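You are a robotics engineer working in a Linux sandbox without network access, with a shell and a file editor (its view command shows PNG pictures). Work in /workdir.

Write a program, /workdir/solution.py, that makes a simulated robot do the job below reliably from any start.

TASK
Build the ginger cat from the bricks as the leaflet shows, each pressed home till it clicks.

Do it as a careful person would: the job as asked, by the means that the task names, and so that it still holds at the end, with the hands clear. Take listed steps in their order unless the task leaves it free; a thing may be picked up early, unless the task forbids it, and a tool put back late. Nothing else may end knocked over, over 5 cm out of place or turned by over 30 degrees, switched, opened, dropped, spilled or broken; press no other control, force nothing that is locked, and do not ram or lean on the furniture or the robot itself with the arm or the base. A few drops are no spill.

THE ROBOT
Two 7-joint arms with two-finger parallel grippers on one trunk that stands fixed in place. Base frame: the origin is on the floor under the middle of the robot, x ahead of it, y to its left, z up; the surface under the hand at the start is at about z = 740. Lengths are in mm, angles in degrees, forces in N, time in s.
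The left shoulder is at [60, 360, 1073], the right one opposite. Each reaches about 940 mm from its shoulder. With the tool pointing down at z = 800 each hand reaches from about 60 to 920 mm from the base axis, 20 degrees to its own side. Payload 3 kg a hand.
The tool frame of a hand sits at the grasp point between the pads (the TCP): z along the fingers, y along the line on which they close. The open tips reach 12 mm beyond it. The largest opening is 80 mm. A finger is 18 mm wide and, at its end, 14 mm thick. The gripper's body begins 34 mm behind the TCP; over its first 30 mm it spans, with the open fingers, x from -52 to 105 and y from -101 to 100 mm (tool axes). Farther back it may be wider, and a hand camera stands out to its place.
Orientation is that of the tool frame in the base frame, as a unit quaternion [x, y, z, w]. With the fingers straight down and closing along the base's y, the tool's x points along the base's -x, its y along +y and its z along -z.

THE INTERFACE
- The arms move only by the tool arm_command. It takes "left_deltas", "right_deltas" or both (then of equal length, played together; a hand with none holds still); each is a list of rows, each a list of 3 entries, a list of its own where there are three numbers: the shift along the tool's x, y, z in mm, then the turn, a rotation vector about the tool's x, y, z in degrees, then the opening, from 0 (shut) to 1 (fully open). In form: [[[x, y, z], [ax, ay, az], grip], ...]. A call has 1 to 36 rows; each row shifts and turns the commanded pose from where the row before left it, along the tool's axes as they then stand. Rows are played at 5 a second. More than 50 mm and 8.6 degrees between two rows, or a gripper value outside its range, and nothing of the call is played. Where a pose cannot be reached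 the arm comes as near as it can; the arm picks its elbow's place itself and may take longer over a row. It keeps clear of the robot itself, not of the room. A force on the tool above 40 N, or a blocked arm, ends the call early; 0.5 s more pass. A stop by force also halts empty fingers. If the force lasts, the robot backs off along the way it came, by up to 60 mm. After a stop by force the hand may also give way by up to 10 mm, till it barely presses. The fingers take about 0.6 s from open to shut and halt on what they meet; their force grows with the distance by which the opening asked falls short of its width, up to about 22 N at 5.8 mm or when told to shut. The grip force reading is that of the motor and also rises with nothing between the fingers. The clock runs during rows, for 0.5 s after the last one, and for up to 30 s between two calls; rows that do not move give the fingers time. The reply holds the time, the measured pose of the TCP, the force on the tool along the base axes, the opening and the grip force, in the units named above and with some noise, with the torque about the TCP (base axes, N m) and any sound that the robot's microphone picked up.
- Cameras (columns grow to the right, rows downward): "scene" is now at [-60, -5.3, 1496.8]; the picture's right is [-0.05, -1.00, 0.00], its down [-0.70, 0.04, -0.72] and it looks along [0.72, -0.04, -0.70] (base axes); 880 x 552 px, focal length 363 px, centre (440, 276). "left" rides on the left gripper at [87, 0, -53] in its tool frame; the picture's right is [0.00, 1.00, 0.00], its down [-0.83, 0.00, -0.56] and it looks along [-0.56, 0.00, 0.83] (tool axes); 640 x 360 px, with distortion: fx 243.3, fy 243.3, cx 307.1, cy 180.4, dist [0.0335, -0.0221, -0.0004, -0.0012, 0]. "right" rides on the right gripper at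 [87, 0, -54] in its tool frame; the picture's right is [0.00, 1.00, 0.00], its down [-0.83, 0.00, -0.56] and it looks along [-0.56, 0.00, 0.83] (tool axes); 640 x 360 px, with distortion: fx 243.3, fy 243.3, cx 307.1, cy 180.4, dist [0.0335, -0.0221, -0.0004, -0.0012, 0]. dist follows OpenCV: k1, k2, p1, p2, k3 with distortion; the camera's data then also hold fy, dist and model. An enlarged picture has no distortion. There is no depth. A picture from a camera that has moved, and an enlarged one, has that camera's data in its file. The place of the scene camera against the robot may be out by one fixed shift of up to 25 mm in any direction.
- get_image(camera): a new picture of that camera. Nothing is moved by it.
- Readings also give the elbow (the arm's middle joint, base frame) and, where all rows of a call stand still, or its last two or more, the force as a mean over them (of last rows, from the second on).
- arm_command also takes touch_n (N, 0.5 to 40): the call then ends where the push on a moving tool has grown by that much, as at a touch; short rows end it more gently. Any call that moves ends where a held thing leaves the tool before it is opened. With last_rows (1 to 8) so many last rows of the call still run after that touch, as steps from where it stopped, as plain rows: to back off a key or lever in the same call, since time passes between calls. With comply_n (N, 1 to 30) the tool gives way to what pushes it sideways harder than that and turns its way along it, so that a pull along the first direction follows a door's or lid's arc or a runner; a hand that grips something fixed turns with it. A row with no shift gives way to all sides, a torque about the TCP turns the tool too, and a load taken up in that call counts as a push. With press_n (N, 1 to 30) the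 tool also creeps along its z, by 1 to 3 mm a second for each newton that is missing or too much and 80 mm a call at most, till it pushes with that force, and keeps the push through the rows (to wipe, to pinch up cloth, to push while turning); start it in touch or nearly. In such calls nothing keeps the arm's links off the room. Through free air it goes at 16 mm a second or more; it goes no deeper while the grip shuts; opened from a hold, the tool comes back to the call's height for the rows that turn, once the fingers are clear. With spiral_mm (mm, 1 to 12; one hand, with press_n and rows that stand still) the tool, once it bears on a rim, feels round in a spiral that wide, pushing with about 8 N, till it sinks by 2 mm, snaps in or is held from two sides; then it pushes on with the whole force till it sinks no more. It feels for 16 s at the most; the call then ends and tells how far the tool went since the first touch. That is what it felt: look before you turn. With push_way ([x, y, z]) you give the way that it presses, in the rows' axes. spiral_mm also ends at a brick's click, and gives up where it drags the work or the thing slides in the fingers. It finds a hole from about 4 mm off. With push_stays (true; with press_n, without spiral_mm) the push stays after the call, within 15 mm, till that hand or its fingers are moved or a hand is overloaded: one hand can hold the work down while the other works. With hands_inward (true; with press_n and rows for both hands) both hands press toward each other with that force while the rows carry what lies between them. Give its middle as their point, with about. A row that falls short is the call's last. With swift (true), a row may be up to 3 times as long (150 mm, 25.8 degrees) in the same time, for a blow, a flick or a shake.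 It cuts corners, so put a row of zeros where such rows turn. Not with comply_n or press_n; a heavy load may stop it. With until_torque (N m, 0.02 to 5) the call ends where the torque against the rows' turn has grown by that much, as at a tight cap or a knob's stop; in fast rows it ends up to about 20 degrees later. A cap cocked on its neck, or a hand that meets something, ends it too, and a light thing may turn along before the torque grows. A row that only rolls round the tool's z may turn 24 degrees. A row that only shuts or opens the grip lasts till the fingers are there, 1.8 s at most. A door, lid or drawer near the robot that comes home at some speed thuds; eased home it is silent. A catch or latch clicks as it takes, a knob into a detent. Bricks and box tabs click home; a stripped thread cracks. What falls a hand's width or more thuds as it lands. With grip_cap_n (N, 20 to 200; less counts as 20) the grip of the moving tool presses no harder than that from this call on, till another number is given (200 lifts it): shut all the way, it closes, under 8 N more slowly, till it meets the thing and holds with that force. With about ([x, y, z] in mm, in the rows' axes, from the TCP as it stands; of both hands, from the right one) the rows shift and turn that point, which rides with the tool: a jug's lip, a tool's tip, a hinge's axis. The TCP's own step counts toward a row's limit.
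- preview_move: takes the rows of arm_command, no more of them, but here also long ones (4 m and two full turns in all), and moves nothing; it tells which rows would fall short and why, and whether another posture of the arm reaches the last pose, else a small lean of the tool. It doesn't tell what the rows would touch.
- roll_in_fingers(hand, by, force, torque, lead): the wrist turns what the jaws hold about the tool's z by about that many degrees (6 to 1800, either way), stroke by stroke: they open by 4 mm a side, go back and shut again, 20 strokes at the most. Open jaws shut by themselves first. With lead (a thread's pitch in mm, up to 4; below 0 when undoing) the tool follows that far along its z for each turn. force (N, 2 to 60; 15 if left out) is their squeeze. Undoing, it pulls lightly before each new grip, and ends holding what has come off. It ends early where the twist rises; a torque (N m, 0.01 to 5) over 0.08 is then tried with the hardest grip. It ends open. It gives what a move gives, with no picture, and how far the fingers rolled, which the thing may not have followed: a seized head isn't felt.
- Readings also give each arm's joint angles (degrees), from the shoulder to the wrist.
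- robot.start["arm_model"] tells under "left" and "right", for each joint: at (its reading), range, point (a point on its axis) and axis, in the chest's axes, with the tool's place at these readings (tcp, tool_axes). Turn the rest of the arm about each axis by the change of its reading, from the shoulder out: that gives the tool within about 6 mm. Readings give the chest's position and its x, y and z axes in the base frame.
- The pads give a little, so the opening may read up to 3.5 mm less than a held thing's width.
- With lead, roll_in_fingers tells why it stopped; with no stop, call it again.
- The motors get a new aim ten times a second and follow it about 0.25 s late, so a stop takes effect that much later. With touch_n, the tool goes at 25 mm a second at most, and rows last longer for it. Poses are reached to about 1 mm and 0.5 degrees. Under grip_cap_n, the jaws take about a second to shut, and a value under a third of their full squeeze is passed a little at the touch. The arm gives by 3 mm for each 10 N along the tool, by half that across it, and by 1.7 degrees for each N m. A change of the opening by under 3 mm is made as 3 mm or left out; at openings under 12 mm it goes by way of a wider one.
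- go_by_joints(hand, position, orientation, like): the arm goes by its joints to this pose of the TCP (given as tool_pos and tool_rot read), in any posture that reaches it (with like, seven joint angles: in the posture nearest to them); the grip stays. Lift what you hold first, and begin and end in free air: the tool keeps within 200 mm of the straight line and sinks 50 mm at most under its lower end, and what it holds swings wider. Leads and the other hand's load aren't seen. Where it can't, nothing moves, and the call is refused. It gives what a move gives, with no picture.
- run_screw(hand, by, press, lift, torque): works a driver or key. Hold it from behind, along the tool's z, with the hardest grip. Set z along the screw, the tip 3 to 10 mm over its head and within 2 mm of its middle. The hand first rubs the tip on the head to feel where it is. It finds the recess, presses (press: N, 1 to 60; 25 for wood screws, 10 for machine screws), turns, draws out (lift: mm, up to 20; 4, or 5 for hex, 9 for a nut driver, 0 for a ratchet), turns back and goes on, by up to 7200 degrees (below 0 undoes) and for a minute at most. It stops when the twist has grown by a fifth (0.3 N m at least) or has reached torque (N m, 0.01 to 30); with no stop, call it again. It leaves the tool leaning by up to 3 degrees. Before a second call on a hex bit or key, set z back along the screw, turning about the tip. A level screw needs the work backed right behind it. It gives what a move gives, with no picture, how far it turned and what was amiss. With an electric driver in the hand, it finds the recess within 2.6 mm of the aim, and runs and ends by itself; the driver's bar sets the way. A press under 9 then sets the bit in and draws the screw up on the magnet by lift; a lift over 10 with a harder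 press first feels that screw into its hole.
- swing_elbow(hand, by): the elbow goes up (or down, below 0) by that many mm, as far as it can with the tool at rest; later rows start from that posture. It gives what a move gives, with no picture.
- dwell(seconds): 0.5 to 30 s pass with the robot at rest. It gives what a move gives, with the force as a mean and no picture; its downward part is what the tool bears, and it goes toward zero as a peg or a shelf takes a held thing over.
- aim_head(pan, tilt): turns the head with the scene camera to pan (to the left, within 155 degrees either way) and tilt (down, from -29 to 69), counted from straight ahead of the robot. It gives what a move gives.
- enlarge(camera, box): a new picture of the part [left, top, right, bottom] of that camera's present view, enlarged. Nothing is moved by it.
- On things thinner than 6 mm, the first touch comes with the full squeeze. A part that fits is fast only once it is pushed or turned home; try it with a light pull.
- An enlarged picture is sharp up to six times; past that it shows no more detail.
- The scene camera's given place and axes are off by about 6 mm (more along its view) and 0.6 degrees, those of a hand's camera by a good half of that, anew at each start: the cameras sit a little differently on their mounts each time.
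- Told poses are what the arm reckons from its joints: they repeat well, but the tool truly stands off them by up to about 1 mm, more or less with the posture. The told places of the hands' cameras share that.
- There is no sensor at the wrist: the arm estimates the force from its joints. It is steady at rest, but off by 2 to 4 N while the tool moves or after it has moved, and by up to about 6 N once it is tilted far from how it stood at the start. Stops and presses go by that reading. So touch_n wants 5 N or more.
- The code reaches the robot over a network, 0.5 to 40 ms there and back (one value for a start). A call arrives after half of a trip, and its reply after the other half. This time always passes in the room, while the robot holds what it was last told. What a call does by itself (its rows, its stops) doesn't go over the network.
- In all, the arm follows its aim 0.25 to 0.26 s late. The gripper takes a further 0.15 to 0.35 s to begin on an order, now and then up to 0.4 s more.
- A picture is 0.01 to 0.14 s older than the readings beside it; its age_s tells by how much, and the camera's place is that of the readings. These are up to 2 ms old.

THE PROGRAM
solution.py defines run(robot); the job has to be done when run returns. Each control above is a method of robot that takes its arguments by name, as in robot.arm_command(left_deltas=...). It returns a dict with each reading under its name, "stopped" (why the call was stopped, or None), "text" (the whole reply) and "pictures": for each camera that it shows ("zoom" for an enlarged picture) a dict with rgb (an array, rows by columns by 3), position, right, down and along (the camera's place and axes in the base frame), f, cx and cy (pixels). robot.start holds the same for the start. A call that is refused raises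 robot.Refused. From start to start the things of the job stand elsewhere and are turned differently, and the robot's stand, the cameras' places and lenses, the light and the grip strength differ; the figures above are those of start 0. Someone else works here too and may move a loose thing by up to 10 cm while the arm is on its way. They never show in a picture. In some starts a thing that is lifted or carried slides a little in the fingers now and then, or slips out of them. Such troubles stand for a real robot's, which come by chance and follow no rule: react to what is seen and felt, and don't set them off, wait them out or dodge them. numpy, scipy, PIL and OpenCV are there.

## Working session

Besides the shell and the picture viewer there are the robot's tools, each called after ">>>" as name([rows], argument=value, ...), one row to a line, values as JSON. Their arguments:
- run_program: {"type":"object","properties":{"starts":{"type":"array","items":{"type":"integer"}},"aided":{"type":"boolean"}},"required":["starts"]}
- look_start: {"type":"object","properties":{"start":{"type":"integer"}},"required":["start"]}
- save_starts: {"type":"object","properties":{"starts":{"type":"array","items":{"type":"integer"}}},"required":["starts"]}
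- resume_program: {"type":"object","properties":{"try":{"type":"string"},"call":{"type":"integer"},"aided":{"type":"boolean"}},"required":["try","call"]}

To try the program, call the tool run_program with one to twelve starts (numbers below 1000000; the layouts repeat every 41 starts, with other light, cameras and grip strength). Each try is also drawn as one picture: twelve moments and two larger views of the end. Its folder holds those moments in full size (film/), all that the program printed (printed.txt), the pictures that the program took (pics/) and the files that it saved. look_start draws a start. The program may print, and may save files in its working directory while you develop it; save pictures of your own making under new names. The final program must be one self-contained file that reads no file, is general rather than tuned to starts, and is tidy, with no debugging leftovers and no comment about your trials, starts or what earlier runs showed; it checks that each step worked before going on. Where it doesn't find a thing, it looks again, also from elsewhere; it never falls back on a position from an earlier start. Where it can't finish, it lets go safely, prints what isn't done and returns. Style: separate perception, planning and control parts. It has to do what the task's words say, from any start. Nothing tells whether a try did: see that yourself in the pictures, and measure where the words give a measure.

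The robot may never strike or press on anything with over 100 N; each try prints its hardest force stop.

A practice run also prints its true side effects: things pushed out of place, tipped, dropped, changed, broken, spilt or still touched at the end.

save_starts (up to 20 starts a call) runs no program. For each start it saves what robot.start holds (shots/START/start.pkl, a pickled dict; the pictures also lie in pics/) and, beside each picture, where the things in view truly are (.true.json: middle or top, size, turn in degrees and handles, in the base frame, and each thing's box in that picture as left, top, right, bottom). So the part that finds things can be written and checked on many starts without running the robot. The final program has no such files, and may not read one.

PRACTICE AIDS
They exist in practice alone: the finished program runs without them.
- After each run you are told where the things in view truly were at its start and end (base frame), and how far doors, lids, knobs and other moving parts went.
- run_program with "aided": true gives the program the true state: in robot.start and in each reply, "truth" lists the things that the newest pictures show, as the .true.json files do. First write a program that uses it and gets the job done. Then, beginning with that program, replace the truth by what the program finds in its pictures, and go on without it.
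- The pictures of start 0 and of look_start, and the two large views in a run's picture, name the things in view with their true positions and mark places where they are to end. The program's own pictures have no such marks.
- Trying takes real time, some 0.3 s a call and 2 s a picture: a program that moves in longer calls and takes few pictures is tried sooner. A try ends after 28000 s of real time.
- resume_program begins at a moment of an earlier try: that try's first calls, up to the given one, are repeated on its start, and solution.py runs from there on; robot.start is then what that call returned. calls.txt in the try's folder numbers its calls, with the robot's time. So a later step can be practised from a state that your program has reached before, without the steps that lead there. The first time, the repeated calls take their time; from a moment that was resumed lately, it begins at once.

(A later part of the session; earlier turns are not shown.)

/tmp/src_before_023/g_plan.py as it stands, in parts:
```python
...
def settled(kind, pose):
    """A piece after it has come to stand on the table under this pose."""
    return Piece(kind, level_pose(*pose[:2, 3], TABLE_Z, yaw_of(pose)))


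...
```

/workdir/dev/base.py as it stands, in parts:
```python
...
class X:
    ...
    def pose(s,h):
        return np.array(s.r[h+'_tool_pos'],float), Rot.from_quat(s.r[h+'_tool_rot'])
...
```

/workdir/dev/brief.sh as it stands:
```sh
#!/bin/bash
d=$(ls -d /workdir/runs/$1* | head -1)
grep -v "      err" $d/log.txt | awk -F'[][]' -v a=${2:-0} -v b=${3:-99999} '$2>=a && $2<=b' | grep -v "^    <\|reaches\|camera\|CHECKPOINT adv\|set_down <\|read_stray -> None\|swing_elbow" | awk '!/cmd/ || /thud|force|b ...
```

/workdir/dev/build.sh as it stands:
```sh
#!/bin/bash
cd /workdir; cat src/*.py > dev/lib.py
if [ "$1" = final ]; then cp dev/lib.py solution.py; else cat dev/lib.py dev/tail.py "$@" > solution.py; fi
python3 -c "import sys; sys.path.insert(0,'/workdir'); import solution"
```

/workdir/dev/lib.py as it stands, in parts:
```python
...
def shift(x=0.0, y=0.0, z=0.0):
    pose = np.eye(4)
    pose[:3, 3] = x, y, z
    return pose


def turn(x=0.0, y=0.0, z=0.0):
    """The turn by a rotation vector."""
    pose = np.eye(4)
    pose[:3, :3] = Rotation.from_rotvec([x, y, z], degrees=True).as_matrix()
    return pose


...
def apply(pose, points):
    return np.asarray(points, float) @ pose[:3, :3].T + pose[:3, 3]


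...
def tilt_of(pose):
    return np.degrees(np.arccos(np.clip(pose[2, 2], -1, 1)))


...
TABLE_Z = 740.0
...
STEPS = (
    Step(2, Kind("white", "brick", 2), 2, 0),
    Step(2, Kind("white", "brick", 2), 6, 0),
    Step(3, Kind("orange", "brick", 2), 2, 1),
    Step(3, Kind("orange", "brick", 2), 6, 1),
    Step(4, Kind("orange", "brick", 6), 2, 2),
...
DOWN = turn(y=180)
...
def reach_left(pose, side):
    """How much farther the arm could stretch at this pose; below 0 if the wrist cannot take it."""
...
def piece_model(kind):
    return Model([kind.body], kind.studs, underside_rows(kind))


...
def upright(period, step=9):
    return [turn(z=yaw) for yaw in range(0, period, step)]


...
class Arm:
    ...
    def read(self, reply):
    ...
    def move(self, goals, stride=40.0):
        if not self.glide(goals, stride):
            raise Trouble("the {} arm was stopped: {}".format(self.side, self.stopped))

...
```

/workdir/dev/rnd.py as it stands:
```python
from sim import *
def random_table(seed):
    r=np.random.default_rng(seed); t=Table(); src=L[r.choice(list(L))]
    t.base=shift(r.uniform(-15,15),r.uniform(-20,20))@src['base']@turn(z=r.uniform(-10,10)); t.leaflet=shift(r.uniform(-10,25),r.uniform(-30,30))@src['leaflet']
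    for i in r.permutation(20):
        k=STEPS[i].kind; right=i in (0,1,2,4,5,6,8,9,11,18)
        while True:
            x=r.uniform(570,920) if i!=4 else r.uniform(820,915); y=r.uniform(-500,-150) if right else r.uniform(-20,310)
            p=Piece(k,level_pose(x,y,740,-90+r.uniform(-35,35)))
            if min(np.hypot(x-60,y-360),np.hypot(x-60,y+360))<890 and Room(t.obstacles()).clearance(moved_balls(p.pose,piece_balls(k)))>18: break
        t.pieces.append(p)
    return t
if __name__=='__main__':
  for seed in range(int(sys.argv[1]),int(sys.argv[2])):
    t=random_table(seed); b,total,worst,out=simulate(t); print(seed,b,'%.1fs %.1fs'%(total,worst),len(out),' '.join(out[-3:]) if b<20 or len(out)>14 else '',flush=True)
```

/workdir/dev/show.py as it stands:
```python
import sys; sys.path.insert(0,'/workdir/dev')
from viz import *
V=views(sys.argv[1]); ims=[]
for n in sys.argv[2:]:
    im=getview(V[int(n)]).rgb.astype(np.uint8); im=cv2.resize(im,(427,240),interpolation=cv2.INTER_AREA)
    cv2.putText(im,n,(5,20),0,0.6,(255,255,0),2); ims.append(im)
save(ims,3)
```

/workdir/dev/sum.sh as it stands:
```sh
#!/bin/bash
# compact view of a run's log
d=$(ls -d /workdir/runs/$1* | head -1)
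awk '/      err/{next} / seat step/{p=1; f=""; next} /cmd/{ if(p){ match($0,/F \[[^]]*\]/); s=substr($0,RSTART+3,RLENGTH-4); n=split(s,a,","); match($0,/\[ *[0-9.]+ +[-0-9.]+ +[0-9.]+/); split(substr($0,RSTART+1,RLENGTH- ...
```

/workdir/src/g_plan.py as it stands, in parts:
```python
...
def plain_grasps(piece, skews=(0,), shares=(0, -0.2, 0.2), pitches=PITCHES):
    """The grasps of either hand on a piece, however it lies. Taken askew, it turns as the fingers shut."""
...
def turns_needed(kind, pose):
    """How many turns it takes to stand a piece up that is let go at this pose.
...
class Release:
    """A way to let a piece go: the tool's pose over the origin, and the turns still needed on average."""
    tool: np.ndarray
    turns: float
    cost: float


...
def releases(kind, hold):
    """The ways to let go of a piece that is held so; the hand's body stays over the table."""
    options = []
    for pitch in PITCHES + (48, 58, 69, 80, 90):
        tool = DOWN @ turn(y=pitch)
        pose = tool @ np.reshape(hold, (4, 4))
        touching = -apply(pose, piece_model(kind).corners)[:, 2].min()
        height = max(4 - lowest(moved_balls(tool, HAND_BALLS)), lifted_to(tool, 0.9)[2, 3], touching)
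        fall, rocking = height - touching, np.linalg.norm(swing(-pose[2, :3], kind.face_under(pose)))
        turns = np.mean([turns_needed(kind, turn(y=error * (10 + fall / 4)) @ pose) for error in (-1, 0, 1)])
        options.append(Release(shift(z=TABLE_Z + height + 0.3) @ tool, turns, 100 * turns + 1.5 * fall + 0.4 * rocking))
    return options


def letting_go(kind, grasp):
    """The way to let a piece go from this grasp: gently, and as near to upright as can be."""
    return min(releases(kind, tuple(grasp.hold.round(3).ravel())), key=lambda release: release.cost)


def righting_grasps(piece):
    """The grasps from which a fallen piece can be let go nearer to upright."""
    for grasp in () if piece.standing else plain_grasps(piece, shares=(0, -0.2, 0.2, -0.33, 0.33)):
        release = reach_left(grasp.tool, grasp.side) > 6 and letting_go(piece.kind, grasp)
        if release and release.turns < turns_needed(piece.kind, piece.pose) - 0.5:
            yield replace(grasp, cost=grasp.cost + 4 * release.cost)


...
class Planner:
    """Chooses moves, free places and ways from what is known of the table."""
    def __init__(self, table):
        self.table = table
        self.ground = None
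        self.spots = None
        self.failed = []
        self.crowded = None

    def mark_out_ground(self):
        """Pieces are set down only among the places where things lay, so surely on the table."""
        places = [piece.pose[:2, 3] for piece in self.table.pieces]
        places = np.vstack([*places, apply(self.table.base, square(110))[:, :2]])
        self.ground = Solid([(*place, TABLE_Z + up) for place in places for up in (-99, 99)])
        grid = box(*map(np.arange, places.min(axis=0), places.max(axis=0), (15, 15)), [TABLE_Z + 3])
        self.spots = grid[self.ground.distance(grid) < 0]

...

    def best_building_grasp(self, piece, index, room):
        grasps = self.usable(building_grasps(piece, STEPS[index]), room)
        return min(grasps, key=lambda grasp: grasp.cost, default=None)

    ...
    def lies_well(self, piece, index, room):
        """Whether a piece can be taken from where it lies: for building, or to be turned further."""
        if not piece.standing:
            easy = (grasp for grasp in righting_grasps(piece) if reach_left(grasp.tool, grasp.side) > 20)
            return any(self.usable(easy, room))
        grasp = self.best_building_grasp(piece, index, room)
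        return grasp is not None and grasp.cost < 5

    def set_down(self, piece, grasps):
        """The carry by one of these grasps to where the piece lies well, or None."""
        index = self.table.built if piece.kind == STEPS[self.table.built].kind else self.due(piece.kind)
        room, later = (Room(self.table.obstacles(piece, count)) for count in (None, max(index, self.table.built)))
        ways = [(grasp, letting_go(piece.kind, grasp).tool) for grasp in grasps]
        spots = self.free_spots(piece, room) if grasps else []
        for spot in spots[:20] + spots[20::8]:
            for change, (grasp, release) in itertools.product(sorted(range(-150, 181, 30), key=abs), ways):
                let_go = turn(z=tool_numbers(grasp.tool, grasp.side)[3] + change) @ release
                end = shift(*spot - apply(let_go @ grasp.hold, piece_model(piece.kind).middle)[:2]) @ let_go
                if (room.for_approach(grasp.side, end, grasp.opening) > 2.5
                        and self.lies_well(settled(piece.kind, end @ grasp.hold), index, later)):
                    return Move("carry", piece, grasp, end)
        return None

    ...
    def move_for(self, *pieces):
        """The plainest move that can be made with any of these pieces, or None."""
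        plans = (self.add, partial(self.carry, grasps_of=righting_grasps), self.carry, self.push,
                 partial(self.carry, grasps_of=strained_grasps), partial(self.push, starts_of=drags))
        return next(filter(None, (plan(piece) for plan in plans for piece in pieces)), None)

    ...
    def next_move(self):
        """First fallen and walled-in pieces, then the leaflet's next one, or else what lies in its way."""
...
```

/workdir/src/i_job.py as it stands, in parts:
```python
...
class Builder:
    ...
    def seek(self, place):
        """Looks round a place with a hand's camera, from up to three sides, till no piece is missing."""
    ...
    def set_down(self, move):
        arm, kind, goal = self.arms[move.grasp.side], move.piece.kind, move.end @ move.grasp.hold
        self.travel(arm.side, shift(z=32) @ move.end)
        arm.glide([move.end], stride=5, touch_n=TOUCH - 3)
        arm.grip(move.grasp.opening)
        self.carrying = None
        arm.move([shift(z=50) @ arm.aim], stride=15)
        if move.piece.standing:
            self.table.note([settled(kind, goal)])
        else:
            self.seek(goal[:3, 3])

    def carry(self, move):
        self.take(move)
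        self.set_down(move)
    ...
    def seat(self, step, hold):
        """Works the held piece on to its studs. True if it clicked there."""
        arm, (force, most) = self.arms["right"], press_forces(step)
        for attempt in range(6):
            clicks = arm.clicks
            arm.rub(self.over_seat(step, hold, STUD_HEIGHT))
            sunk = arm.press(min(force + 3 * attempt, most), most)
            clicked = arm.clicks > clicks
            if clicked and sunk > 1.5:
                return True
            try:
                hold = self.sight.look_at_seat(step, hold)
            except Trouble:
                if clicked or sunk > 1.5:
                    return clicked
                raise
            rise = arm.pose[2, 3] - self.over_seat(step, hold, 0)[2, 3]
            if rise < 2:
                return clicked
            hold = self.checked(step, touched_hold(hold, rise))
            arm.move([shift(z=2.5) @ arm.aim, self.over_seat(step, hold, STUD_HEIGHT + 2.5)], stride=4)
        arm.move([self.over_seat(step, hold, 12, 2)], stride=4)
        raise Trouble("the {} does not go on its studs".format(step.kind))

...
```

```bash
cd /workdir; python3 - <<'E'
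def sub(path, a, b):
    s=open(path).read(); assert s.count(a)==1,(path,a,s.count(a)); open(path,'w').write(s.replace(a,b))
g='src/g_plan.py'
sub(g,'''    """A way to let a piece go: the tool's pose over the origin, and the turns still needed on average."""
    tool: np.ndarray
''','''    """A way to let a piece go: the tool's pose over the origin, and the turns still needed on average."""
    pitch: float
    tool: np.ndarray
''')
sub(g,'''        options.append(Release(shift(z=TABLE_Z + height + 0.3) @ tool, turns, 100 * turns + 1.5 * fall + 0.4 * rocking))
    return options


def letting_go(kind, grasp):
    """The way to let a piece go from this grasp: gently, and as near to upright as can be."""
    return min(releases(kind, tuple(grasp.hold.round(3).ravel())), key=lambda release: release.cost)


def righting_grasps(piece):
    """The grasps from which a fallen piece can be let go nearer to upright."""
    for grasp in () if piece.standing else plain_grasps(piece, shares=(0, -0.2, 0.2, -0.33, 0.33)):
        release = reach_left(grasp.tool, grasp.side) > 6 and letting_go(piece.kind, grasp)
        if release and release.turns < turns_needed(piece.kind, piece.pose) - 0.5:
            yield replace(grasp, cost=grasp.cost + 4 * release.cost)
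''','''        cost = 100 * turns + 1.5 * fall + 0.4 * rocking
        options.append(Release(pitch, shift(z=TABLE_Z + height + 0.3) @ tool, turns, cost))
    return options


def rights(release, piece):
    return release.turns < turns_needed(piece.kind, piece.pose) - 0.5
''')
sub(g,'''        self.failed = []
        self.crowded = None

''','''        self.failed = []
        self.fell_back = Counter()
        self.crowded = None

''')
sub(g,'''    def best_building_grasp(self''','''    def letting_go(self, piece, grasp):
        """The way to let a piece go: gently, as near to upright as can be, and not as it fell back before."""
        options = releases(piece.kind, tuple(grasp.hold.round(3).ravel()))
        options = [release for release in options if rights(release, piece)] or options
        return min(options, key=lambda release: release.cost + 150 * self.fell_back[piece.kind, release.pitch])

    def righting_grasps(self, piece):
        """The grasps from which a fallen piece can be let go nearer to upright."""
        for grasp in () if piece.standing else plain_grasps(piece, shares=(0, -0.2, 0.2, -0.33, 0.33)):
            release = reach_left(grasp.tool, grasp.side) > 6 and self.letting_go(piece, grasp)
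            if release and rights(release, piece):
                yield replace(grasp, cost=grasp.cost + 4 * release.cost)

    def note_landing(self, piece, grasp):
        """Remembers the way in which a fallen piece was let go, if it lies no better for it."""
        lying = [turns_needed(other.kind, other.pose) for other in self.table.pieces if other.kind == piece.kind]
        if max(lying, default=2) >= turns_needed(piece.kind, piece.pose) or piece.kind.form == "tile":
            self.fell_back[piece.kind, self.letting_go(piece, grasp).pitch] += 1

    def best_building_grasp(self''')
sub(g,"easy = (grasp for grasp in righting_grasps(piece) if","easy = (grasp for grasp in self.righting_grasps(piece) if")
sub(g,"letting_go(piece.kind, grasp).tool) for grasp in grasps]","self.letting_go(piece, grasp).tool) for grasp in grasps]")
sub(g,"grasps_of=righting_grasps)","grasps_of=self.righting_grasps)")
sub('src/i_job.py','''        else:
            self.seek(goal[:3, 3])
''','''        else:
            self.seek(goal[:3, 3])
            self.planner.note_landing(move.piece, move.grasp)
''')
E
grep -n "true_side_up" src/*.py; cat dev/t22.py
```

```text
src/d_detect.py:297:def true_side_up(view, piece):
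src/f_sight.py:169:            seen.pose = true_side_up(view, seen)
import sys,time; sys.path.insert(0,'/workdir/dev')
from rnd import *
shapes={(k.form,k.columns):k for k in KINDS}
r=np.random.default_rng(int(sys.argv[1]))
for k in shapes.values():
    for name,rot in (('down',turn(x=180)),('side',turn(x=90)),('end',turn(y=90)),('end2',turn(y=-90)),('slant',turn(y=142))):
        if name in('end2','slant') and k.form!='slope': continue
        t=random_table(int(r.integers(1000))); P=Planner(t); P.mark_out_ground()
        idx=[i for i,s in enumerate(STEPS) if s.kind==k][0]
        for s in STEPS[:idx]: t.pieces.remove([p for p in t.pieces if p.kind==s.kind][0])
        t.built=idx
        old=[p for p in t.pieces if p.kind==k][0]; t.pieces.remove(old)
        p=settled(k,old.pose@turn(z=r.uniform(0,360))@rot); t.pieces.append(p); out=[]
        for i in range(5):
            t0=time.time()
            try: m=P.next_move()
            except Trouble as e: out.append(str(e)); break
            dt=time.time()-t0
            if m.piece is not p: out.append('other %s %.0fs'%(m.action,dt)); 
            if m.action=='add': break
            t.pieces.remove(m.piece)
            if m.action=='carry':
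                goal=m.end@m.grasp.hold; q=settled(m.piece.kind,goal)
                fall=apply(goal,piece_model(m.piece.kind).corners)[:,2].min()-740
                pit=lambda T: np.sign(T[2,0])*tilt_of(T@DOWN)
                out.append('%s %.0f>%.0f tilt %.0f fall %.0f n%d %.1fs'%(m.grasp.side[0],pit(m.grasp.tool),pit(m.end),tilt_of(goal),fall,turns_needed(q.kind,q.pose),dt))
            else:
                q=Piece(m.piece.kind,m.end@inverse(m.grasp.tool)@m.piece.pose); out.append('push %.1fs'%dt)
            t.pieces.append(q)
            if m.piece is p: p=q
            if p.standing: break
        print(k.form,k.columns,name,old.pose[:2,3].round(),' | '.join(out),flush=True)
```

```bash
cd /workdir; python3 - <<'E'
def sub(path, a, b):
    s=open(path).read(); assert s.count(a)==1,(path,a,s.count(a)); open(path,'w').write(s.replace(a,b))
g='src/g_plan.py'
sub(g,"self.fell_back = Counter()","self.tried = Counter()")
sub(g,'''        """The way to let a piece go: gently, as near to upright as can be, and not as it fell back before."""
        options = releases(piece.kind, tuple(grasp.hold.round(3).ravel()))
        options = [release for release in options if rights(release, piece)] or options
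        return min(options, key=lambda release: release.cost + 150 * self.fell_back[piece.kind, release.pitch])
''','''        """The way to let a piece go: gently, as near to upright as can be, and in a way not tried yet."""
        options = releases(piece.kind, tuple(grasp.hold.round(3).ravel()))
        options = [release for release in options if rights(release, piece)] or options
        return min(options, key=lambda release: release.cost + 150 * self.tried[attempt(release, piece)])
''')
sub(g,'''    def note_landing(self, piece, grasp):
        """Remembers the way in which a fallen piece was let go, if it lies no better for it."""
        lying = [turns_needed(other.kind, other.pose) for other in self.table.pieces if other.kind == piece.kind]
        if max(lying, default=2) >= turns_needed(piece.kind, piece.pose) or piece.kind.form == "tile":
            self.fell_back[piece.kind, self.letting_go(piece, grasp).pitch] += 1
''','''    def note_righting(self, move):
        self.tried[attempt(self.letting_go(move.piece, move.grasp), move.piece)] += 1
''')
sub(g,'''    return release.turns < turns_needed(piece.kind, piece.pose) - 0.5
''','''    return release.turns < turns_needed(piece.kind, piece.pose) - 0.5


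def attempt(release, piece):
    """What makes two tries at standing a piece up the same."""
    return piece.kind, turns_needed(piece.kind, piece.pose), release.pitch
''')
sub('src/i_job.py','''            self.seek(goal[:3, 3])
            self.planner.note_landing(move.piece, move.grasp)
''','''            self.planner.note_righting(move)
            self.seek(goal[:3, 3])
''')
sub('src/i_job.py','''        for attempt in range(6):
''','''        for failures in range(6):
''')
sub('src/i_job.py','force + 3 * attempt','force + 3 * failures')
E
dev/build.sh; cd dev; cat > t28.py <<'E'
import sys,time; sys.path.insert(0,'/workdir/dev')
from rnd import *
for idx in (8,9,17,0):
    k=STEPS[idx].kind
    t=random_table(5); P=Planner(t); P.mark_out_ground()
    for s in STEPS[:idx]: t.pieces.remove([p for p in t.pieces if p.kind==s.kind][0])
    t.built=idx
    old=[p for p in t.pieces if p.kind==k][0]; t.pieces.remove(old)
    p=settled(k,old.pose@turn(x=180)); t.pieces.append(p); out=[]
    for i in range(7):
        m=P.next_move(); goal=m.end@m.grasp.hold
        fall=apply(goal,piece_model(m.piece.kind).corners)[:,2].min()-740
        pit=lambda T: np.sign(T[2,0])*tilt_of(T@DOWN)
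        out.append('%s %.0f>%.0f tilt %.0f fall %.0f'%(m.grasp.side[0],pit(m.grasp.tool),pit(m.end),tilt_of(goal),fall)); P.note_righting(m)
    print(k,old.pose[:2,3].round(),' | '.join(out))
E
OMP_NUM_THREADS=1 python3 t28.py
```

```text
red 2x2 plate [ 867. -360.] r -26>80 tilt 74 fall 43 | r -15>90 tilt 75 fall 43 | r -26>69 tilt 85 fall 19 | r -26>80 tilt 74 fall 43 | r -15>90 tilt 75 fall 43 | r -26>69 tilt 85 fall 19 | r -26>80 tilt 74 fall 43
orange 2x2 tile [ 818. -500.] r -26>80 tilt 74 fall 34 | r -26>69 tilt 85 fall 19 | r -15>90 tilt 75 fall 45 | r -26>80 tilt 74 fall 34 | r -26>69 tilt 85 fall 19 | r -15>90 tilt 75 fall 45 | r -26>80 tilt 74 fall 34
orange 2x4 plate [654. 225.] r -26>90 tilt 64 fall 22 | l -26>80 tilt 74 fall 7 | l -26>69 tilt 85 fall 0 | r -26>90 tilt 64 fall 22 | l -26>80 tilt 74 fall 7 | l -26>69 tilt 85 fall 0 | r -26>90 tilt 64 fall 22
white 2x2 brick [ 619. -316.] r -26>58 tilt 96 fall 4 | r 40>-34 tilt 106 fall 0 | r 40>-42 tilt 98 fall 13 | r -15>69 tilt 96 fall 17 | r -26>48 tilt 106 fall 1 | r -26>80 tilt 74 fall 41 | r -26>40 tilt 114 fall 0
```

>>> run_program(starts=[2,5,7,8])

```text
start 2: the program ran to its end; ended at 936 s after 496 calls; force stops 0; side effects: none; picture: runs/025_start2/film.png
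truly, at the start (base frame, mm): green base plate middle [750.0, -90.0, 745.0], turned -86.0 degrees; white two-by-two brick middle [606.0, -138.0, 752.0], turned 81.0 degrees; white two-by-two brick middle [777.0, -316.0, 752.0], turned -70.0 degrees; orange two-by-two brick middle [576.0, -370.0, 752.0], turned -84.0 degrees; orange two-by-two brick middle [799.0, 73.0, 752.0], turned -50.0 degrees; orange two-by-six brick middle [874.0, -241.0, 752.0], turned 56.0 degrees; orange two-by-three brick middle [652.0, 9.0, 752.0], turned -112.0 degrees; brown two-by-two brick middle [756.0, -249.0, 752.0], turned -93.0 degrees; white two-by-two brick middle [602.0, -254.0, 752.0], turned 85.0 degrees; orange two-by-two building tile middle [712.0, -434.0, 743.0], turned 66.0 degrees; red two-by-two building plate middle [634.0, -329.0, 745.0], turned -105.0 degrees; brown one-by-two brick middle [708.0, -271.0, 752.0], turned -83.0 degrees; white two-by-four brick middle [726.0, 177.0, 752.0], turned -91.0 degrees; orange one-by-two brick middle [597.0, 20.0, 752.0], turned -67.0 degrees; orange two-by-two brick middle [865.0, 184.0, 752.0], turned 68.0 degrees; green one-by-two brick middle [576.0, 150.0, 752.0], turned -74.0 degrees
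truly, at the end (base frame, mm): green base plate middle [737.0, -89.0, 745.0], turned -83.0 degrees; white two-by-two brick middle [733.0, -57.0, 758.0], turned 97.0 degrees; white two-by-two brick middle [741.0, -121.0, 816.0], turned 7.0 degrees; orange two-by-two brick middle [733.0, -57.0, 777.0], turned -83.0 degrees; orange two-by-two brick middle [741.0, -121.0, 777.0], turned 7.0 degrees; orange two-by-six brick middle [737.0, -89.0, 797.0], turned 97.0 degrees; orange two-by-three brick middle [732.0, -49.0, 816.0], turned -83.0 degrees; brown two-by-two brick middle [737.0, -89.0, 816.0], turned -83.0 degrees; white two-by-two brick middle [741.0, -121.0, 758.0], turned 97.0 degrees; orange two-by-two building tile middle [735.0, -73.0, 826.0], turned 97.0 degrees; red two-by-two building plate middle [741.0, -121.0, 829.0], turned -83.0 degrees; brown one-by-two brick middle [730.0, -33.0, 835.0], turned 7.0 degrees; white two-by-four brick middle [741.0, -121.0, 841.0], turned -83.0 degrees; orange one-by-two brick middle [730.0, -33.0, 854.0], turned 7.0 degrees; orange two-by-two brick middle [741.0, -121.0, 861.0], turned 97.0 degrees; green one-by-two brick middle [744.0, -145.0, 860.0], turned 7.0 degrees
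The cat is built.

start 5: the program ran to its end; ended at 952 s after 496 calls; force stops 0; side effects: none; picture: runs/025_start5/film.png
truly, at the start (base frame, mm): green base plate middle [731.0, -97.0, 745.0], turned -100.0 degrees; white two-by-two brick middle [618.0, -197.0, 752.0], turned 79.0 degrees; white two-by-two brick middle [836.0, -396.0, 752.0], turned -77.0 degrees; orange two-by-two brick middle [781.0, -331.0, 752.0], turned -85.0 degrees; orange two-by-two brick middle [768.0, 91.0, 752.0], turned -122.0 degrees; orange two-by-six brick middle [899.0, -269.0, 752.0], turned 93.0 degrees; orange two-by-three brick middle [704.0, 110.0, 752.0], turned -104.0 degrees; brown two-by-two brick middle [790.0, -280.0, 752.0], turned -99.0 degrees; white two-by-two brick middle [714.0, -222.0, 752.0], turned 65.0 degrees; orange two-by-two building tile middle [682.0, -393.0, 743.0], turned 103.0 degrees; red two-by-two building plate middle [717.0, -314.0, 745.0], turned -88.0 degrees; brown one-by-two brick middle [651.0, -295.0, 752.0], turned -93.0 degrees; white two-by-four brick middle [851.0, 103.0, 752.0], turned -95.0 degrees; orange one-by-two brick middle [593.0, 23.0, 752.0], turned -93.0 degrees; orange two-by-two brick middle [800.0, 174.0, 752.0], turned 99.0 degrees; green one-by-two brick middle [656.0, 134.0, 752.0], turned -86.0 degrees
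truly, at the end (base frame, mm): green base plate middle [721.0, -94.0, 745.0], turned -100.0 degrees; white two-by-two brick middle [715.0, -126.0, 758.0], turned 80.0 degrees; white two-by-two brick middle [715.0, -126.0, 816.0], turned -100.0 degrees; orange two-by-two brick middle [726.0, -63.0, 777.0], turned -100.0 degrees; orange two-by-two brick middle [715.0, -126.0, 777.0], turned -100.0 degrees; orange two-by-six brick middle [721.0, -94.0, 797.0], turned 80.0 degrees; orange two-by-three brick middle [728.0, -55.0, 816.0], turned -100.0 degrees; brown two-by-two brick middle [721.0, -94.0, 816.0], turned -100.0 degrees; white two-by-two brick middle [726.0, -63.0, 758.0], turned 80.0 degrees; orange two-by-two building tile middle [723.0, -78.0, 826.0], turned 80.0 degrees; red two-by-two building plate middle [715.0, -126.0, 829.0], turned -100.0 degrees; brown one-by-two brick middle [730.0, -39.0, 835.0], turned -10.0 degrees; white two-by-four brick middle [715.0, -126.0, 841.0], turned -100.0 degrees; orange one-by-two brick middle [730.0, -39.0, 854.0], turned -10.0 degrees; orange two-by-two brick middle [715.0, -126.0, 861.0], turned 80.0 degrees; green one-by-two brick middle [719.0, -103.0, 861.0], turned -10.0 degrees
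Not sure: a joint was heard to open, and not to close again
Not sure: a joint was heard to open, and not to close again
The cat is built.

start 7: the program ran to its end; ended at 887 s after 463 calls; force stops 0; side effects: none; picture: runs/025_start7/film.png
truly, at the start (base frame, mm): green base plate middle [761.0, -134.0, 745.0], turned -97.0 degrees; white two-by-two brick middle [720.0, -275.0, 752.0], turned 66.0 degrees; white two-by-two brick middle [715.0, -420.0, 752.0], turned -88.0 degrees; orange two-by-two brick middle [588.0, -407.0, 752.0], turned -114.0 degrees; orange two-by-two brick middle [730.0, 119.0, 752.0], turned -86.0 degrees; orange two-by-six brick middle [834.0, -370.0, 752.0], turned 81.0 degrees; orange two-by-three brick middle [673.0, -21.0, 752.0], turned -93.0 degrees; brown two-by-two brick middle [667.0, -156.0, 752.0], turned -113.0 degrees; white two-by-two brick middle [642.0, -327.0, 752.0], turned 119.0 degrees; orange two-by-two building tile middle [582.0, -339.0, 743.0], turned 68.0 degrees; red two-by-two building plate middle [771.0, -364.0, 745.0], turned -110.0 degrees; brown one-by-two brick middle [668.0, -230.0, 752.0], turned -106.0 degrees; white two-by-four brick middle [713.0, 193.0, 752.0], turned -89.0 degrees; orange one-by-two brick middle [608.0, -10.0, 752.0], turned -58.0 degrees; orange two-by-two brick middle [782.0, 94.0, 752.0], turned 86.0 degrees; green one-by-two brick middle [751.0, 41.0, 752.0], turned -82.0 degrees
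truly, at the end (base frame, mm): green base plate middle [748.0, -132.0, 745.0], turned -98.0 degrees; white two-by-two brick middle [752.0, -100.0, 758.0], turned 82.0 degrees; white two-by-two brick middle [743.0, -164.0, 816.0], turned -98.0 degrees; orange two-by-two brick middle [752.0, -100.0, 777.0], turned -98.0 degrees; orange two-by-two brick middle [743.0, -164.0, 861.0], turned -98.0 degrees; orange two-by-six brick middle [748.0, -132.0, 797.0], turned 82.0 degrees; orange two-by-three brick middle [753.0, -92.0, 816.0], turned -98.0 degrees; brown two-by-two brick middle [748.0, -132.0, 816.0], turned -8.0 degrees; white two-by-two brick middle [744.0, -164.0, 758.0], turned 172.0 degrees; orange two-by-two building tile middle [750.0, -116.0, 827.0], turned 82.0 degrees; red two-by-two building plate middle [743.0, -164.0, 829.0], turned -98.0 degrees; brown one-by-two brick middle [755.0, -76.0, 835.0], turned -8.0 degrees; white two-by-four brick middle [743.0, -164.0, 841.0], turned -98.0 degrees; orange one-by-two brick middle [755.0, -76.0, 854.0], turned -8.0 degrees; orange two-by-two brick middle [744.0, -164.0, 777.0], turned 82.0 degrees; green one-by-two brick middle [740.0, -187.0, 861.0], turned -8.0 degrees
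The cat is built.

start 8: the program ran to its end; ended at 1021 s after 525 calls; force stops 21, the hardest at 81 N; side effects: brick cat is still touched; brick cat is still touched; picture: runs/025_start8/film.png
truly, at the start (base frame, mm): green base plate middle [758.0, -73.0, 745.0], turned -63.0 degrees; white two-by-two brick middle [714.0, -268.0, 752.0], turned 55.0 degrees; white two-by-two brick middle [776.0, -383.0, 752.0], turned -119.0 degrees; orange two-by-two brick middle [726.0, -453.0, 752.0], turned -102.0 degrees; orange two-by-two brick middle [896.0, 88.0, 752.0], turned -71.0 degrees; orange two-by-six brick middle [859.0, -338.0, 752.0], turned 66.0 degrees; orange two-by-three brick middle [623.0, 13.0, 752.0], turned -124.0 degrees; brown two-by-two brick middle [864.0, -228.0, 752.0], turned -98.0 degrees; white two-by-two brick middle [592.0, -340.0, 752.0], turned 100.0 degrees; orange two-by-two building tile middle [650.0, -369.0, 743.0], turned 96.0 degrees; red two-by-two building plate middle [784.0, -315.0, 745.0], turned -102.0 degrees; brown one-by-two brick middle [610.0, -226.0, 752.0], turned -114.0 degrees; white two-by-four brick middle [840.0, 214.0, 752.0], turned -88.0 degrees; orange one-by-two brick middle [679.0, 61.0, 752.0], turned -96.0 degrees; orange two-by-two brick middle [828.0, 64.0, 752.0], turned 112.0 degrees; green one-by-two brick middle [700.0, 124.0, 752.0], turned -80.0 degrees
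truly, at the end (base frame, mm): green base plate middle [720.0, 48.0, 745.0], turned 132.0 degrees; white two-by-two brick middle [741.0, 25.0, 759.0], turned -48.0 degrees; white two-by-two brick middle [698.0, 72.0, 759.0], turned 132.0 degrees; orange two-by-two brick middle [699.0, 72.0, 778.0], turned 132.0 degrees; orange two-by-two brick middle [742.0, 25.0, 778.0], turned 132.0 degrees; orange two-by-six brick middle [721.0, 49.0, 797.0], turned -48.0 degrees; orange two-by-three brick middle [748.0, 20.0, 816.0], turned 132.0 degrees; brown two-by-two brick middle [721.0, 50.0, 816.0], turned 132.0 degrees; white two-by-two brick middle [700.0, 73.0, 816.0], turned -48.0 degrees; orange two-by-two building tile middle [732.0, 38.0, 827.0], turned -48.0 degrees; red two-by-two building plate middle [700.0, 73.0, 829.0], turned 132.0 degrees; brown one-by-two brick middle [760.0, 9.0, 835.0], turned -138.0 degrees; white two-by-four brick middle [700.0, 74.0, 842.0], turned 132.0 degrees; orange one-by-two brick middle [760.0, 9.0, 855.0], turned -138.0 degrees; orange two-by-two brick middle [701.0, 74.0, 861.0], turned 42.0 degrees; green one-by-two brick middle [717.0, 56.0, 861.0], turned -138.0 degrees
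Not done: 3 pieces, from the orange 2x4 plate of step 10 on; the right arm was stopped: stopped in row 5 (right hand): the force on the tool passed its limit at 40 N (the readings are from after the stop); the commanded pose is now the measured one.
```

```bash
cd /workdir; dev/brief.sh 025_start8 380 530 230 | cut -c1-230 | head -70
```

```text
[386] look_at_piece -> <green 1x2 brick [665 116 740 10 0. -0. ] 0.82>
[386] add <add <green 1x2 brick [665 116 740 10 0. -0. ] 0.82> <grasp right [669 116 758 10 0. -0. ] open 44 cost 1.2> end None>
[391] read_hold slid [-1.16 -0.62 0.21 -0.09 -0.12 -0.02] sup 0.74 shown 0.94
[391] seat hold [2.34 0.62 18 0.02 -0.12 0.09] base moved [-0.22 0.27 -0.27 0.06 0.05 0.05] rel [-3.87 -71 12 -0.15 -0.01 -0.31]
[393] read_hold slid [-0.27 -0.18 -0.33 0.01 -0.05 0.04] sup 0.78 shown 0.74
[393] seat hold [2.07 0.79 19 -0.02 -0.17 0.09] base moved [0.12 -0.24 -0.18 0.1 -0.08 0.04] rel [-3.47 0.5 11 -0.07 -0.27 -0.15]
[393] seat step14 green 1x2 brick [2.07 0.79 19 -0.02 -0.17 0.09]
[396] press -> 2.800000000000068
[399] stands_proud -> False
[402] look_at_piece -> <green 1x2 brick [652 208 740 29 0. -0. ] 0.80>
[402] carry <carry <green 1x2 brick [652 208 740 29 0. -0. ] 0.80> <grasp left [652 208 753 -60 -0. -0. ] open 28 cost 1.6> end [620 160 753 -60 -0. -0. ]>
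[412] look_at_piece -> <green 1x2 brick [621 161 740 29 0. -0. ] 0.83>
[412] add <add <green 1x2 brick [621 161 740 29 0. -0. ] 0.83> <grasp right [618 159 758 29 0. -0. ] open 44 cost 0.8> end None>
[417] read_hold slid [-1.27 -0.63 -0.67 -0.18 -0.28 -0.18] sup 0.80 shown 0.88
[417] seat hold [-4.77 0.63 19 0.18 -0.28 0.18] base moved [0.17 0.32 -0.3 -0.16 -0.09 -0. ] rel [1.49 -71 11 -0.01 -0.13 0.08]
[419] read_hold slid [0.54 0.2 0.85 -0.05 -0.12 -0.04] sup 0.75 shown 0.88
[419] seat hold [-4.24 0.43 18 0.22 -0.41 0.22] base moved [-0.22 0.3 0.25 0.06 0.03 0.03] rel [3.85 -0.45 12 -0.11 -0.28 -0.09]
[419] seat step15 green 1x2 brick [-4.24 0.43 18 0.22 -0.41 0.22]
[423] press -> 2.7999999999999545
[426] stands_proud -> False
[430] look_at_piece -> <white 1x2 brick [619 269 740 156 -0. -0. ] 0.77>
[430] carry <carry <white 1x2 brick [619 269 740 156 -0. -0. ] 0.77> <grasp left [619 269 753 66 0. -0. ] open 28 cost 1.6> end [620 160 753 66 0. -0. ]>
[440] look_at_piece -> <white 1x2 brick [620 160 740 156 -0. 0. ] 0.80>
[440] add <add <white 1x2 brick [620 160 740 156 -0. 0. ] 0.80> <grasp right [620 160 758 -23 -0. -0. ] open 44 cost 2.1> end None>
[445] read_hold slid [-1.49 -0.85 0.72 -0.08 -0.18 -0.08] sup 0.79 shown 0.88
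[445] seat hold [-1.49 0.85 18 0.08 -0.18 0.08] base moved [0.27 -0.65 0.23 -0.22 -0.04 -0.1 ] rel [-1.53 -70 12 0.19 0.17 -0.13]
[447] read_hold slid [0.15 0.14 0.32 0.07 -0.36 0.06] sup 0.78 shown 0.88
[447] seat hold [-1.34 0.71 17 0.02 -0.54 0.02] base moved [-0.19 0.36 -0.26 0.14 -0.01 0.11] rel [-0.3 0.21 12 -0.22 -0.52 0.24]
[447] seat step16 white 1x2 brick [-1.34 0.71 17 0.02 -0.54 0.02]
[450] press -> 2.900000000000091
[453] stands_proud -> False
[457] look_at_piece -> <orange 2x4 plate [763 125 740 72 -0. -0. ] 0.83>
[457] carry <carry <orange 2x4 plate [763 125 740 72 -0. -0. ] 0.83> <grasp left [763 125 753 -107 -0. 0. ] open 44 cost 3.2> end [695 70 753 -47 -0. -0. ]>
[467] look_at_piece -> <orange 2x4 plate [695 70 740 132 -0. -0. ] 0.81>
[467] add <add <orange 2x4 plate [695 70 740 132 -0. -0. ] 0.81> <grasp right [695 70 753 -47 -0. -0. ] open 44 cost 2.7> end None>
[472] read_hold slid [-0.99 -0.68 0.85 -0.13 0.12 0.09] sup 0.81 shown 0.96
[472] seat hold [-0.99 0.68 12 -0.09 0.12 0.13] base moved [-0.14 0.21 0.22 0.07 0.22 0.09] rel [-1.26 -70 12 -0.33 -0.07 -0.46]
[474] read_hold slid [0.53 -0.11 0.27 -0.03 -0.08 -0.03] sup 0.81 shown 0.96
[474] seat hold [-0.45 0.79 12 -0.06 0.05 0.16] base moved [-0.16 -0.07 -0.34 -0.07 -0.06 -0.04] rel [0.49 -0.43 11 0.26 0.11 0.06]
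[474] seat step17 orange 2x4 plate [-0.45 0.79 12 -0.06 0.05 0.16]
[477] press -> 0.2999999999999545
[478] read_hold slid [-0.18 0.37 -0.33 0.08 0.08 -0.12] sup 0.81 shown 0.91
[478] seat hold [-0.63 0.42 12 0.06 0.12 0.08] base moved [-0.77 -0.25 -0.27 -0.02 -0.12 -0.03] rel [0.29 -0.42 3.29 0.64 0.08 -0.04]
[482] press -> 0.3000000000000682
[483] read_hold slid [-0.67 -0.34 -0.47 -0.05 0.03 0.01] sup 0.82 shown 0.91
[483] seat hold [-0.71 0.76 12 0.05 0.15 0.13] base moved [-1.58 -0.58 0.09 -0.14 0. 0.08] rel [0.19 -0.24 2.99 0.74 -0.15 -0.1 ]
[483] TROUBLE the orange 2x4 plate has slid too far in the fingers
[483] recover None
[483] empty_hand
[485] cmd r 16 t961 [805 -214 877 117 -0.08 -0.35] F [-0.1, -0.8, -1.5] o 31 29 stopped in row 14 (right hand): the force on the tool passed its limit at 51 N (the readings are from after the stop); the commanded pose is now the m
[485] TROUBLE the right arm was stopped: stopped in row 14 (right hand): the force on the tool passed its limit at 51 N (the readings are from after the stop); the commanded pose is now the measured one
[485] recover None
[485] empty_hand
[487] cmd r 33 t969 [701 74 872 -47 1.06 -1.59] F [-0.1, 1.1, 0.4] o 31 28 stopped in row 31 (right hand): the force on the tool passed its limit at 44 N (the readings are from after the stop); the commanded pose is now the measur
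[487] TROUBLE the right arm was stopped: stopped in row 31 (right hand): the force on the tool passed its limit at 44 N (the readings are from after the stop); the commanded pose is now the measured one
[487] recover None
[487] empty_hand
[489] cmd r 8 t972 [702 75 867 -47 1.1 -1.48] F [-1.0, -1.2, -2.6] o 31 28 stopped in row 6 (right hand): the force on the tool passed its limit at 53 N (the readings are from after the stop); the commanded pose is now the measure
[489] TROUBLE the right arm was stopped: stopped in row 6 (right hand): the force on the tool passed its limit at 53 N (the readings are from after the stop); the commanded pose is now the measured one
[489] recover None
[489] empty_hand
[491] cmd r 8 t974 [700 74 861 -47 0.77 -1.09] F [0.8, -0.7, -0.8] o 31 29 stopped in row 6 (right hand): the force on the tool passed its limit at 40 N (the readings are from after the stop); the commanded pose is now the measure
[491] TROUBLE the right arm was stopped: stopped in row 6 (right hand): the force on the tool passed its limit at 40 N (the readings are from after the stop); the commanded pose is now the measured one
[491] recover None
[491] empty_hand
[493] cmd r 8 t977 [701 74 859 -47 0.66 -0.79] F [-1.7, -1.1, 1.0] o 31 29 stopped in row 6 (right hand): the force on the tool passed its limit at 44 N (the readings are from after the stop); the commanded pose is now the measure
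[493] TROUBLE the right arm was stopped: stopped in row 6 (right hand): the force on the tool passed its limit at 44 N (the readings are from after the stop); the commanded pose is now the measured one
[493] recover None
[493] empty_hand
[495] cmd r 8 t980 [701 74 856 -47 0.3 -0.75] F [-0.5, 0.0, 1.6] o 31 29 stopped in row 6 (right hand): the force on the tool passed its limit at 40 N (the readings are from after the stop); the commanded pose is now the measured 
```

View /workdir/runs/025_start8/film.png

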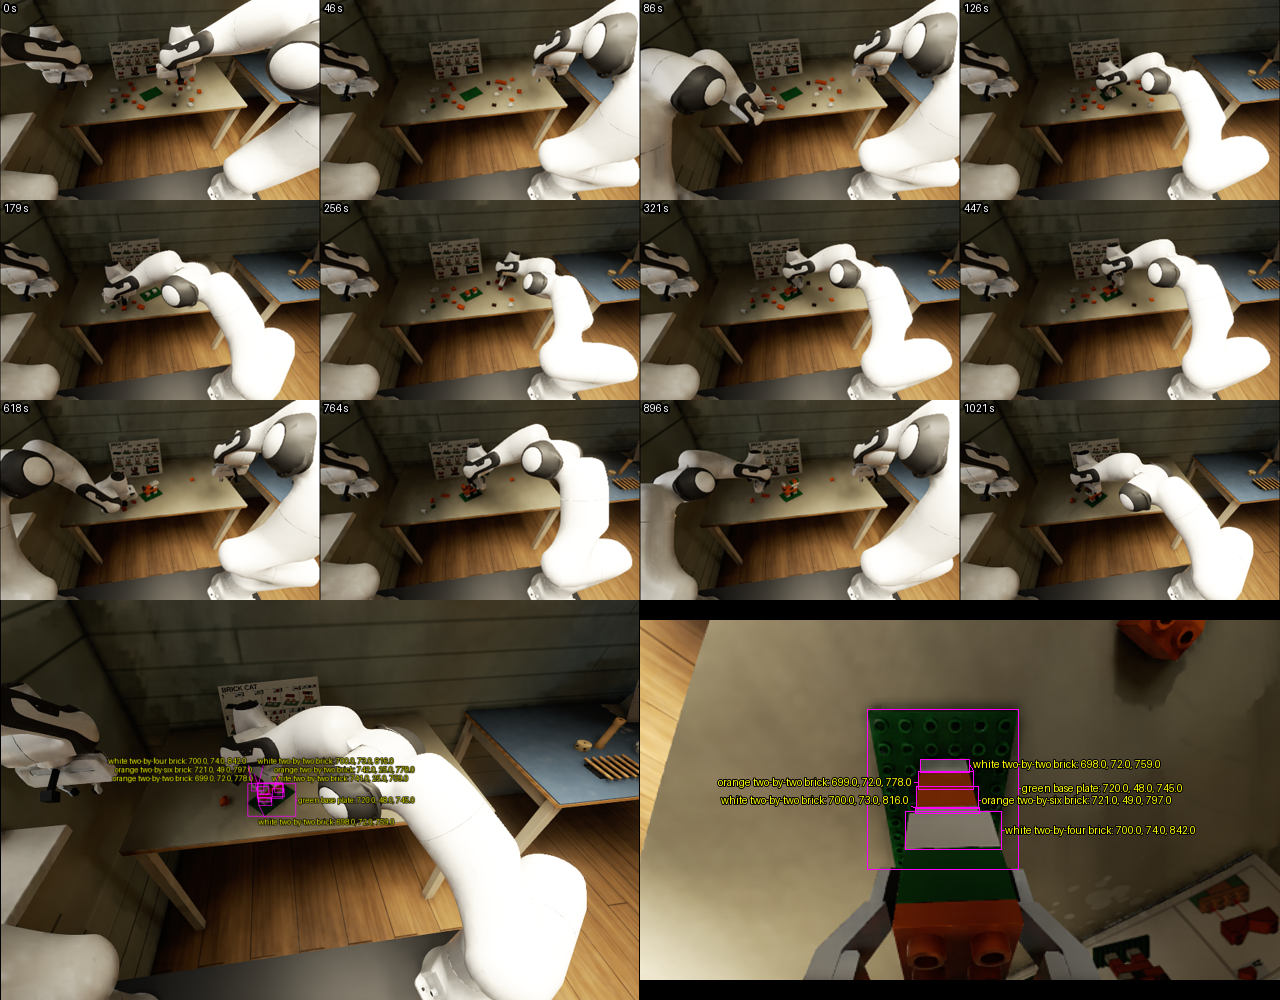

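```bash
cd /workdir; awk -F'[][]' '$2>=472 && $2<=486' runs/025_start8/log.txt | sed -E 's/ +/ /g; s/ J \[.*//' | cut -c1-220; python3 dev/show.py 025_start8 472 474 478 483
```

```text
[472] read_hold slid [-0.99 -0.68 0.85 -0.13 0.12 0.09] sup 0.81 shown 0.96
[472] seat hold [-0.99 0.68 12.75 -0.09 0.12 0.13] base moved [-0.14 0.21 0.22 0.07 0.22 0.09] rel [ -1.26 -70.96 12.94 -0.33 -0.07 -0.46]
[473] cmd r 8 t933 [ 764. -100. 892.7 117.58 0.27 -0.43] F [-0.8, -1.6, -1.3] o 30.8 29.9
[473] err [-0.41 0.15 -0.75] [ 0.22 -0.13 -0.05]
[474] read_hold slid [ 0.53 -0.11 0.27 -0.03 -0.08 -0.03] sup 0.81 shown 0.96
[474] seat hold [-0.45 0.79 12.49 -0.06 0.05 0.16] base moved [-0.16 -0.07 -0.34 -0.07 -0.06 -0.04] rel [ 0.49 -0.43 11.82 0.26 0.11 0.06]
[474] seat step17 orange 2x4 plate [-0.45 0.79 12.49 -0.06 0.05 0.16]
[475] cmd r 28 t940 [763.6 -99.1 884.5 117.58 -0.02 -0.26] F [-1.8, -0.4, 3.7] o 30.8 29.9
[475] err [0.08 0.46 1.82] [-0.03 0.06 -0.06]
[476] cmd r 10 t942 [763.2 -99.3 884.2 117.58 0.39 -0.91] F [1.6, 1.26, 18.57] o 30.8 29.8
[476] err [ 2.5 1.33 12.96] [ 0.7 0.03 -0.01]
[477] cmd r 5 t944 [762.9 -99.3 884.3 117.58 0.19 -0.79] F [-0.3, 0.2, 1.0] o 30.8 29.9
[477] err [-0.3 0. 0.4] [-0.2 0.12 -0. ]
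[477] press -> 0.2999999999999545
[478] read_hold slid [-0.18 0.37 -0.33 0.08 0.08 -0.12] sup 0.81 shown 0.91
[478] seat hold [-0.63 0.42 12.82 0.06 0.12 0.08] base moved [-0.77 -0.25 -0.27 -0.02 -0.12 -0.03] rel [ 0.29 -0.42 3.29 0.64 0.08 -0.04]
[479] cmd r 5 t946 [763.1 -98.1 886.3 117.58 -0.37 -0.18] F [0.2, 0.6, -2.7] o 30.8 29.7
[479] err [ 0.12 0.14 -0.75] [-0.17 0.14 0.04]
[480] cmd r 28 t952 [762.5 -97.6 884.1 117.58 -0.14 -0.45] F [-1.1, 1.1, 3.5] o 30.8 29.7
[480] err [0.19 0.9 1.95] [0.18 0.06 0.04]
[481] cmd r 11 t955 [762.3 -97.8 883.8 117.58 0.07 -0.98] F [0.43, 0.05, 21.79] o 30.8 30.2
[481] err [ 3.24 1.95 14.67] [ 0.72 0.15 -0.01]
[482] cmd r 5 t956 [762.4 -97.7 883.9 117.58 -0.02 -0.92] F [-1.2, -0.4, 0.6] o 30.8 30.2
[482] err [0.1 0.1 0.4] [-0.1 0.06 -0. ]
[482] press -> 0.3000000000000682
[483] read_hold slid [-0.67 -0.34 -0.47 -0.05 0.03 0.01] sup 0.82 shown 0.91
[483] seat hold [-0.71 0.76 12.62 0.05 0.15 0.13] base moved [-1.58 -0.58 0.09 -0.14 0. 0.08] rel [ 0.19 -0.24 2.99 0.74 -0.15 -0.1 ]
[483] TROUBLE the orange 2x4 plate has slid too far in the fingers
[483] recover None
[483] empty_hand
[484] cmd r 3 t958 [762.4 -97.7 883.9 117.58 -0.02 -0.92] F [-1.38, -0.59, 0.56] o 30.8 29.4
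[484] err [0.1 0.15 0.37] [-0.08 0.11 -0.01]
[484] set_down <carry <orange 2x4 plate [762.62 -97.71 870.3 -62.42 0.45 0.81] 0.00> <grasp right [762.4 -97.7 883.9 117.58 -0.02 -0.92] open 44 cost 2.7> end [ 800.97 -214.29 753.9 117.58 0. 0. ]>
[485] cmd r 16 t961 [ 805.2 -214.6 877.8 117.9 -0.08 -0.35] F [-0.1, -0.8, -1.5] o 31.2 29.5 stopped in row 14 (right hand): the force on the tool passed its limit at 51 N (the readings are from after the stop); the comm
[485] err [ 4.23 -0.31 91.9 ] [ 0.28 0.23 -0.31]
[485] TROUBLE the right arm was stopped: stopped in row 14 (right hand): the force on the tool passed its limit at 51 N (the readings are from after the stop); the commanded pose is now the measured one
[485] recover None
[485] empty_hand
[486] cmd r 3 t962 [ 805.6 -214.2 878.9 117.9 -0.04 -0.51] F [-0.73, 0.29, -2.12] o 31.1 29.3
[486] err [0.4 0.4 1.1] [0.16 0.04 0. ]
[486] set_down <put back <orange 2x4 plate [ 805.72 -214.21 865.3 -62.11 0.27 0.43] 0.00> <grasp right [695.03 70.14 753.6 -47.7 -0. -0. ] open 44 cost 2.7> end [695.03 70.14 753.6 -47.7 -0. -0. ]>
```

```bash
cd /workdir; cat dev/seatview.py; for r in 025_start2 025_start5 025_start7 025_start8; do echo $r; dev/sum.sh $r 260 | grep -A1 "seat step" | grep -v "^--" | sed -E 's/\[[0-9]+\] seat (step[0-9]+).*/\1/' | paste - - | sed 's/forces//' | cut -c1-150; done
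```

```text
import sys; sys.path.insert(0,'/workdir/dev')
from viz import *
from err import loadall
run=sys.argv[1]; V=views(run); d=glob.glob(f'/workdir/runs/{run}*')[0]; S={s['n']:s for s in loadall(d+'/seats.pkl')}
ims=[]
for n in map(int,sys.argv[2:]):
    r=V[n]; v=getview(r); s=S.get(n) or S[max(k for k in S if k<n)]; st=STEPS[s['step']]
    held=st.kind.bounds.moved(v.tool@s['hold']) if n in S else st.kind.bounds.moved(r['base']@st.seat)
    im=draw(v.behind([held]),[(cat_model(r['built']),s['base'] if n in S else r['base'],'')],z=1)
    ims.append(im)
save(ims,2)
025_start2
025_start5
025_start7
025_start8
```

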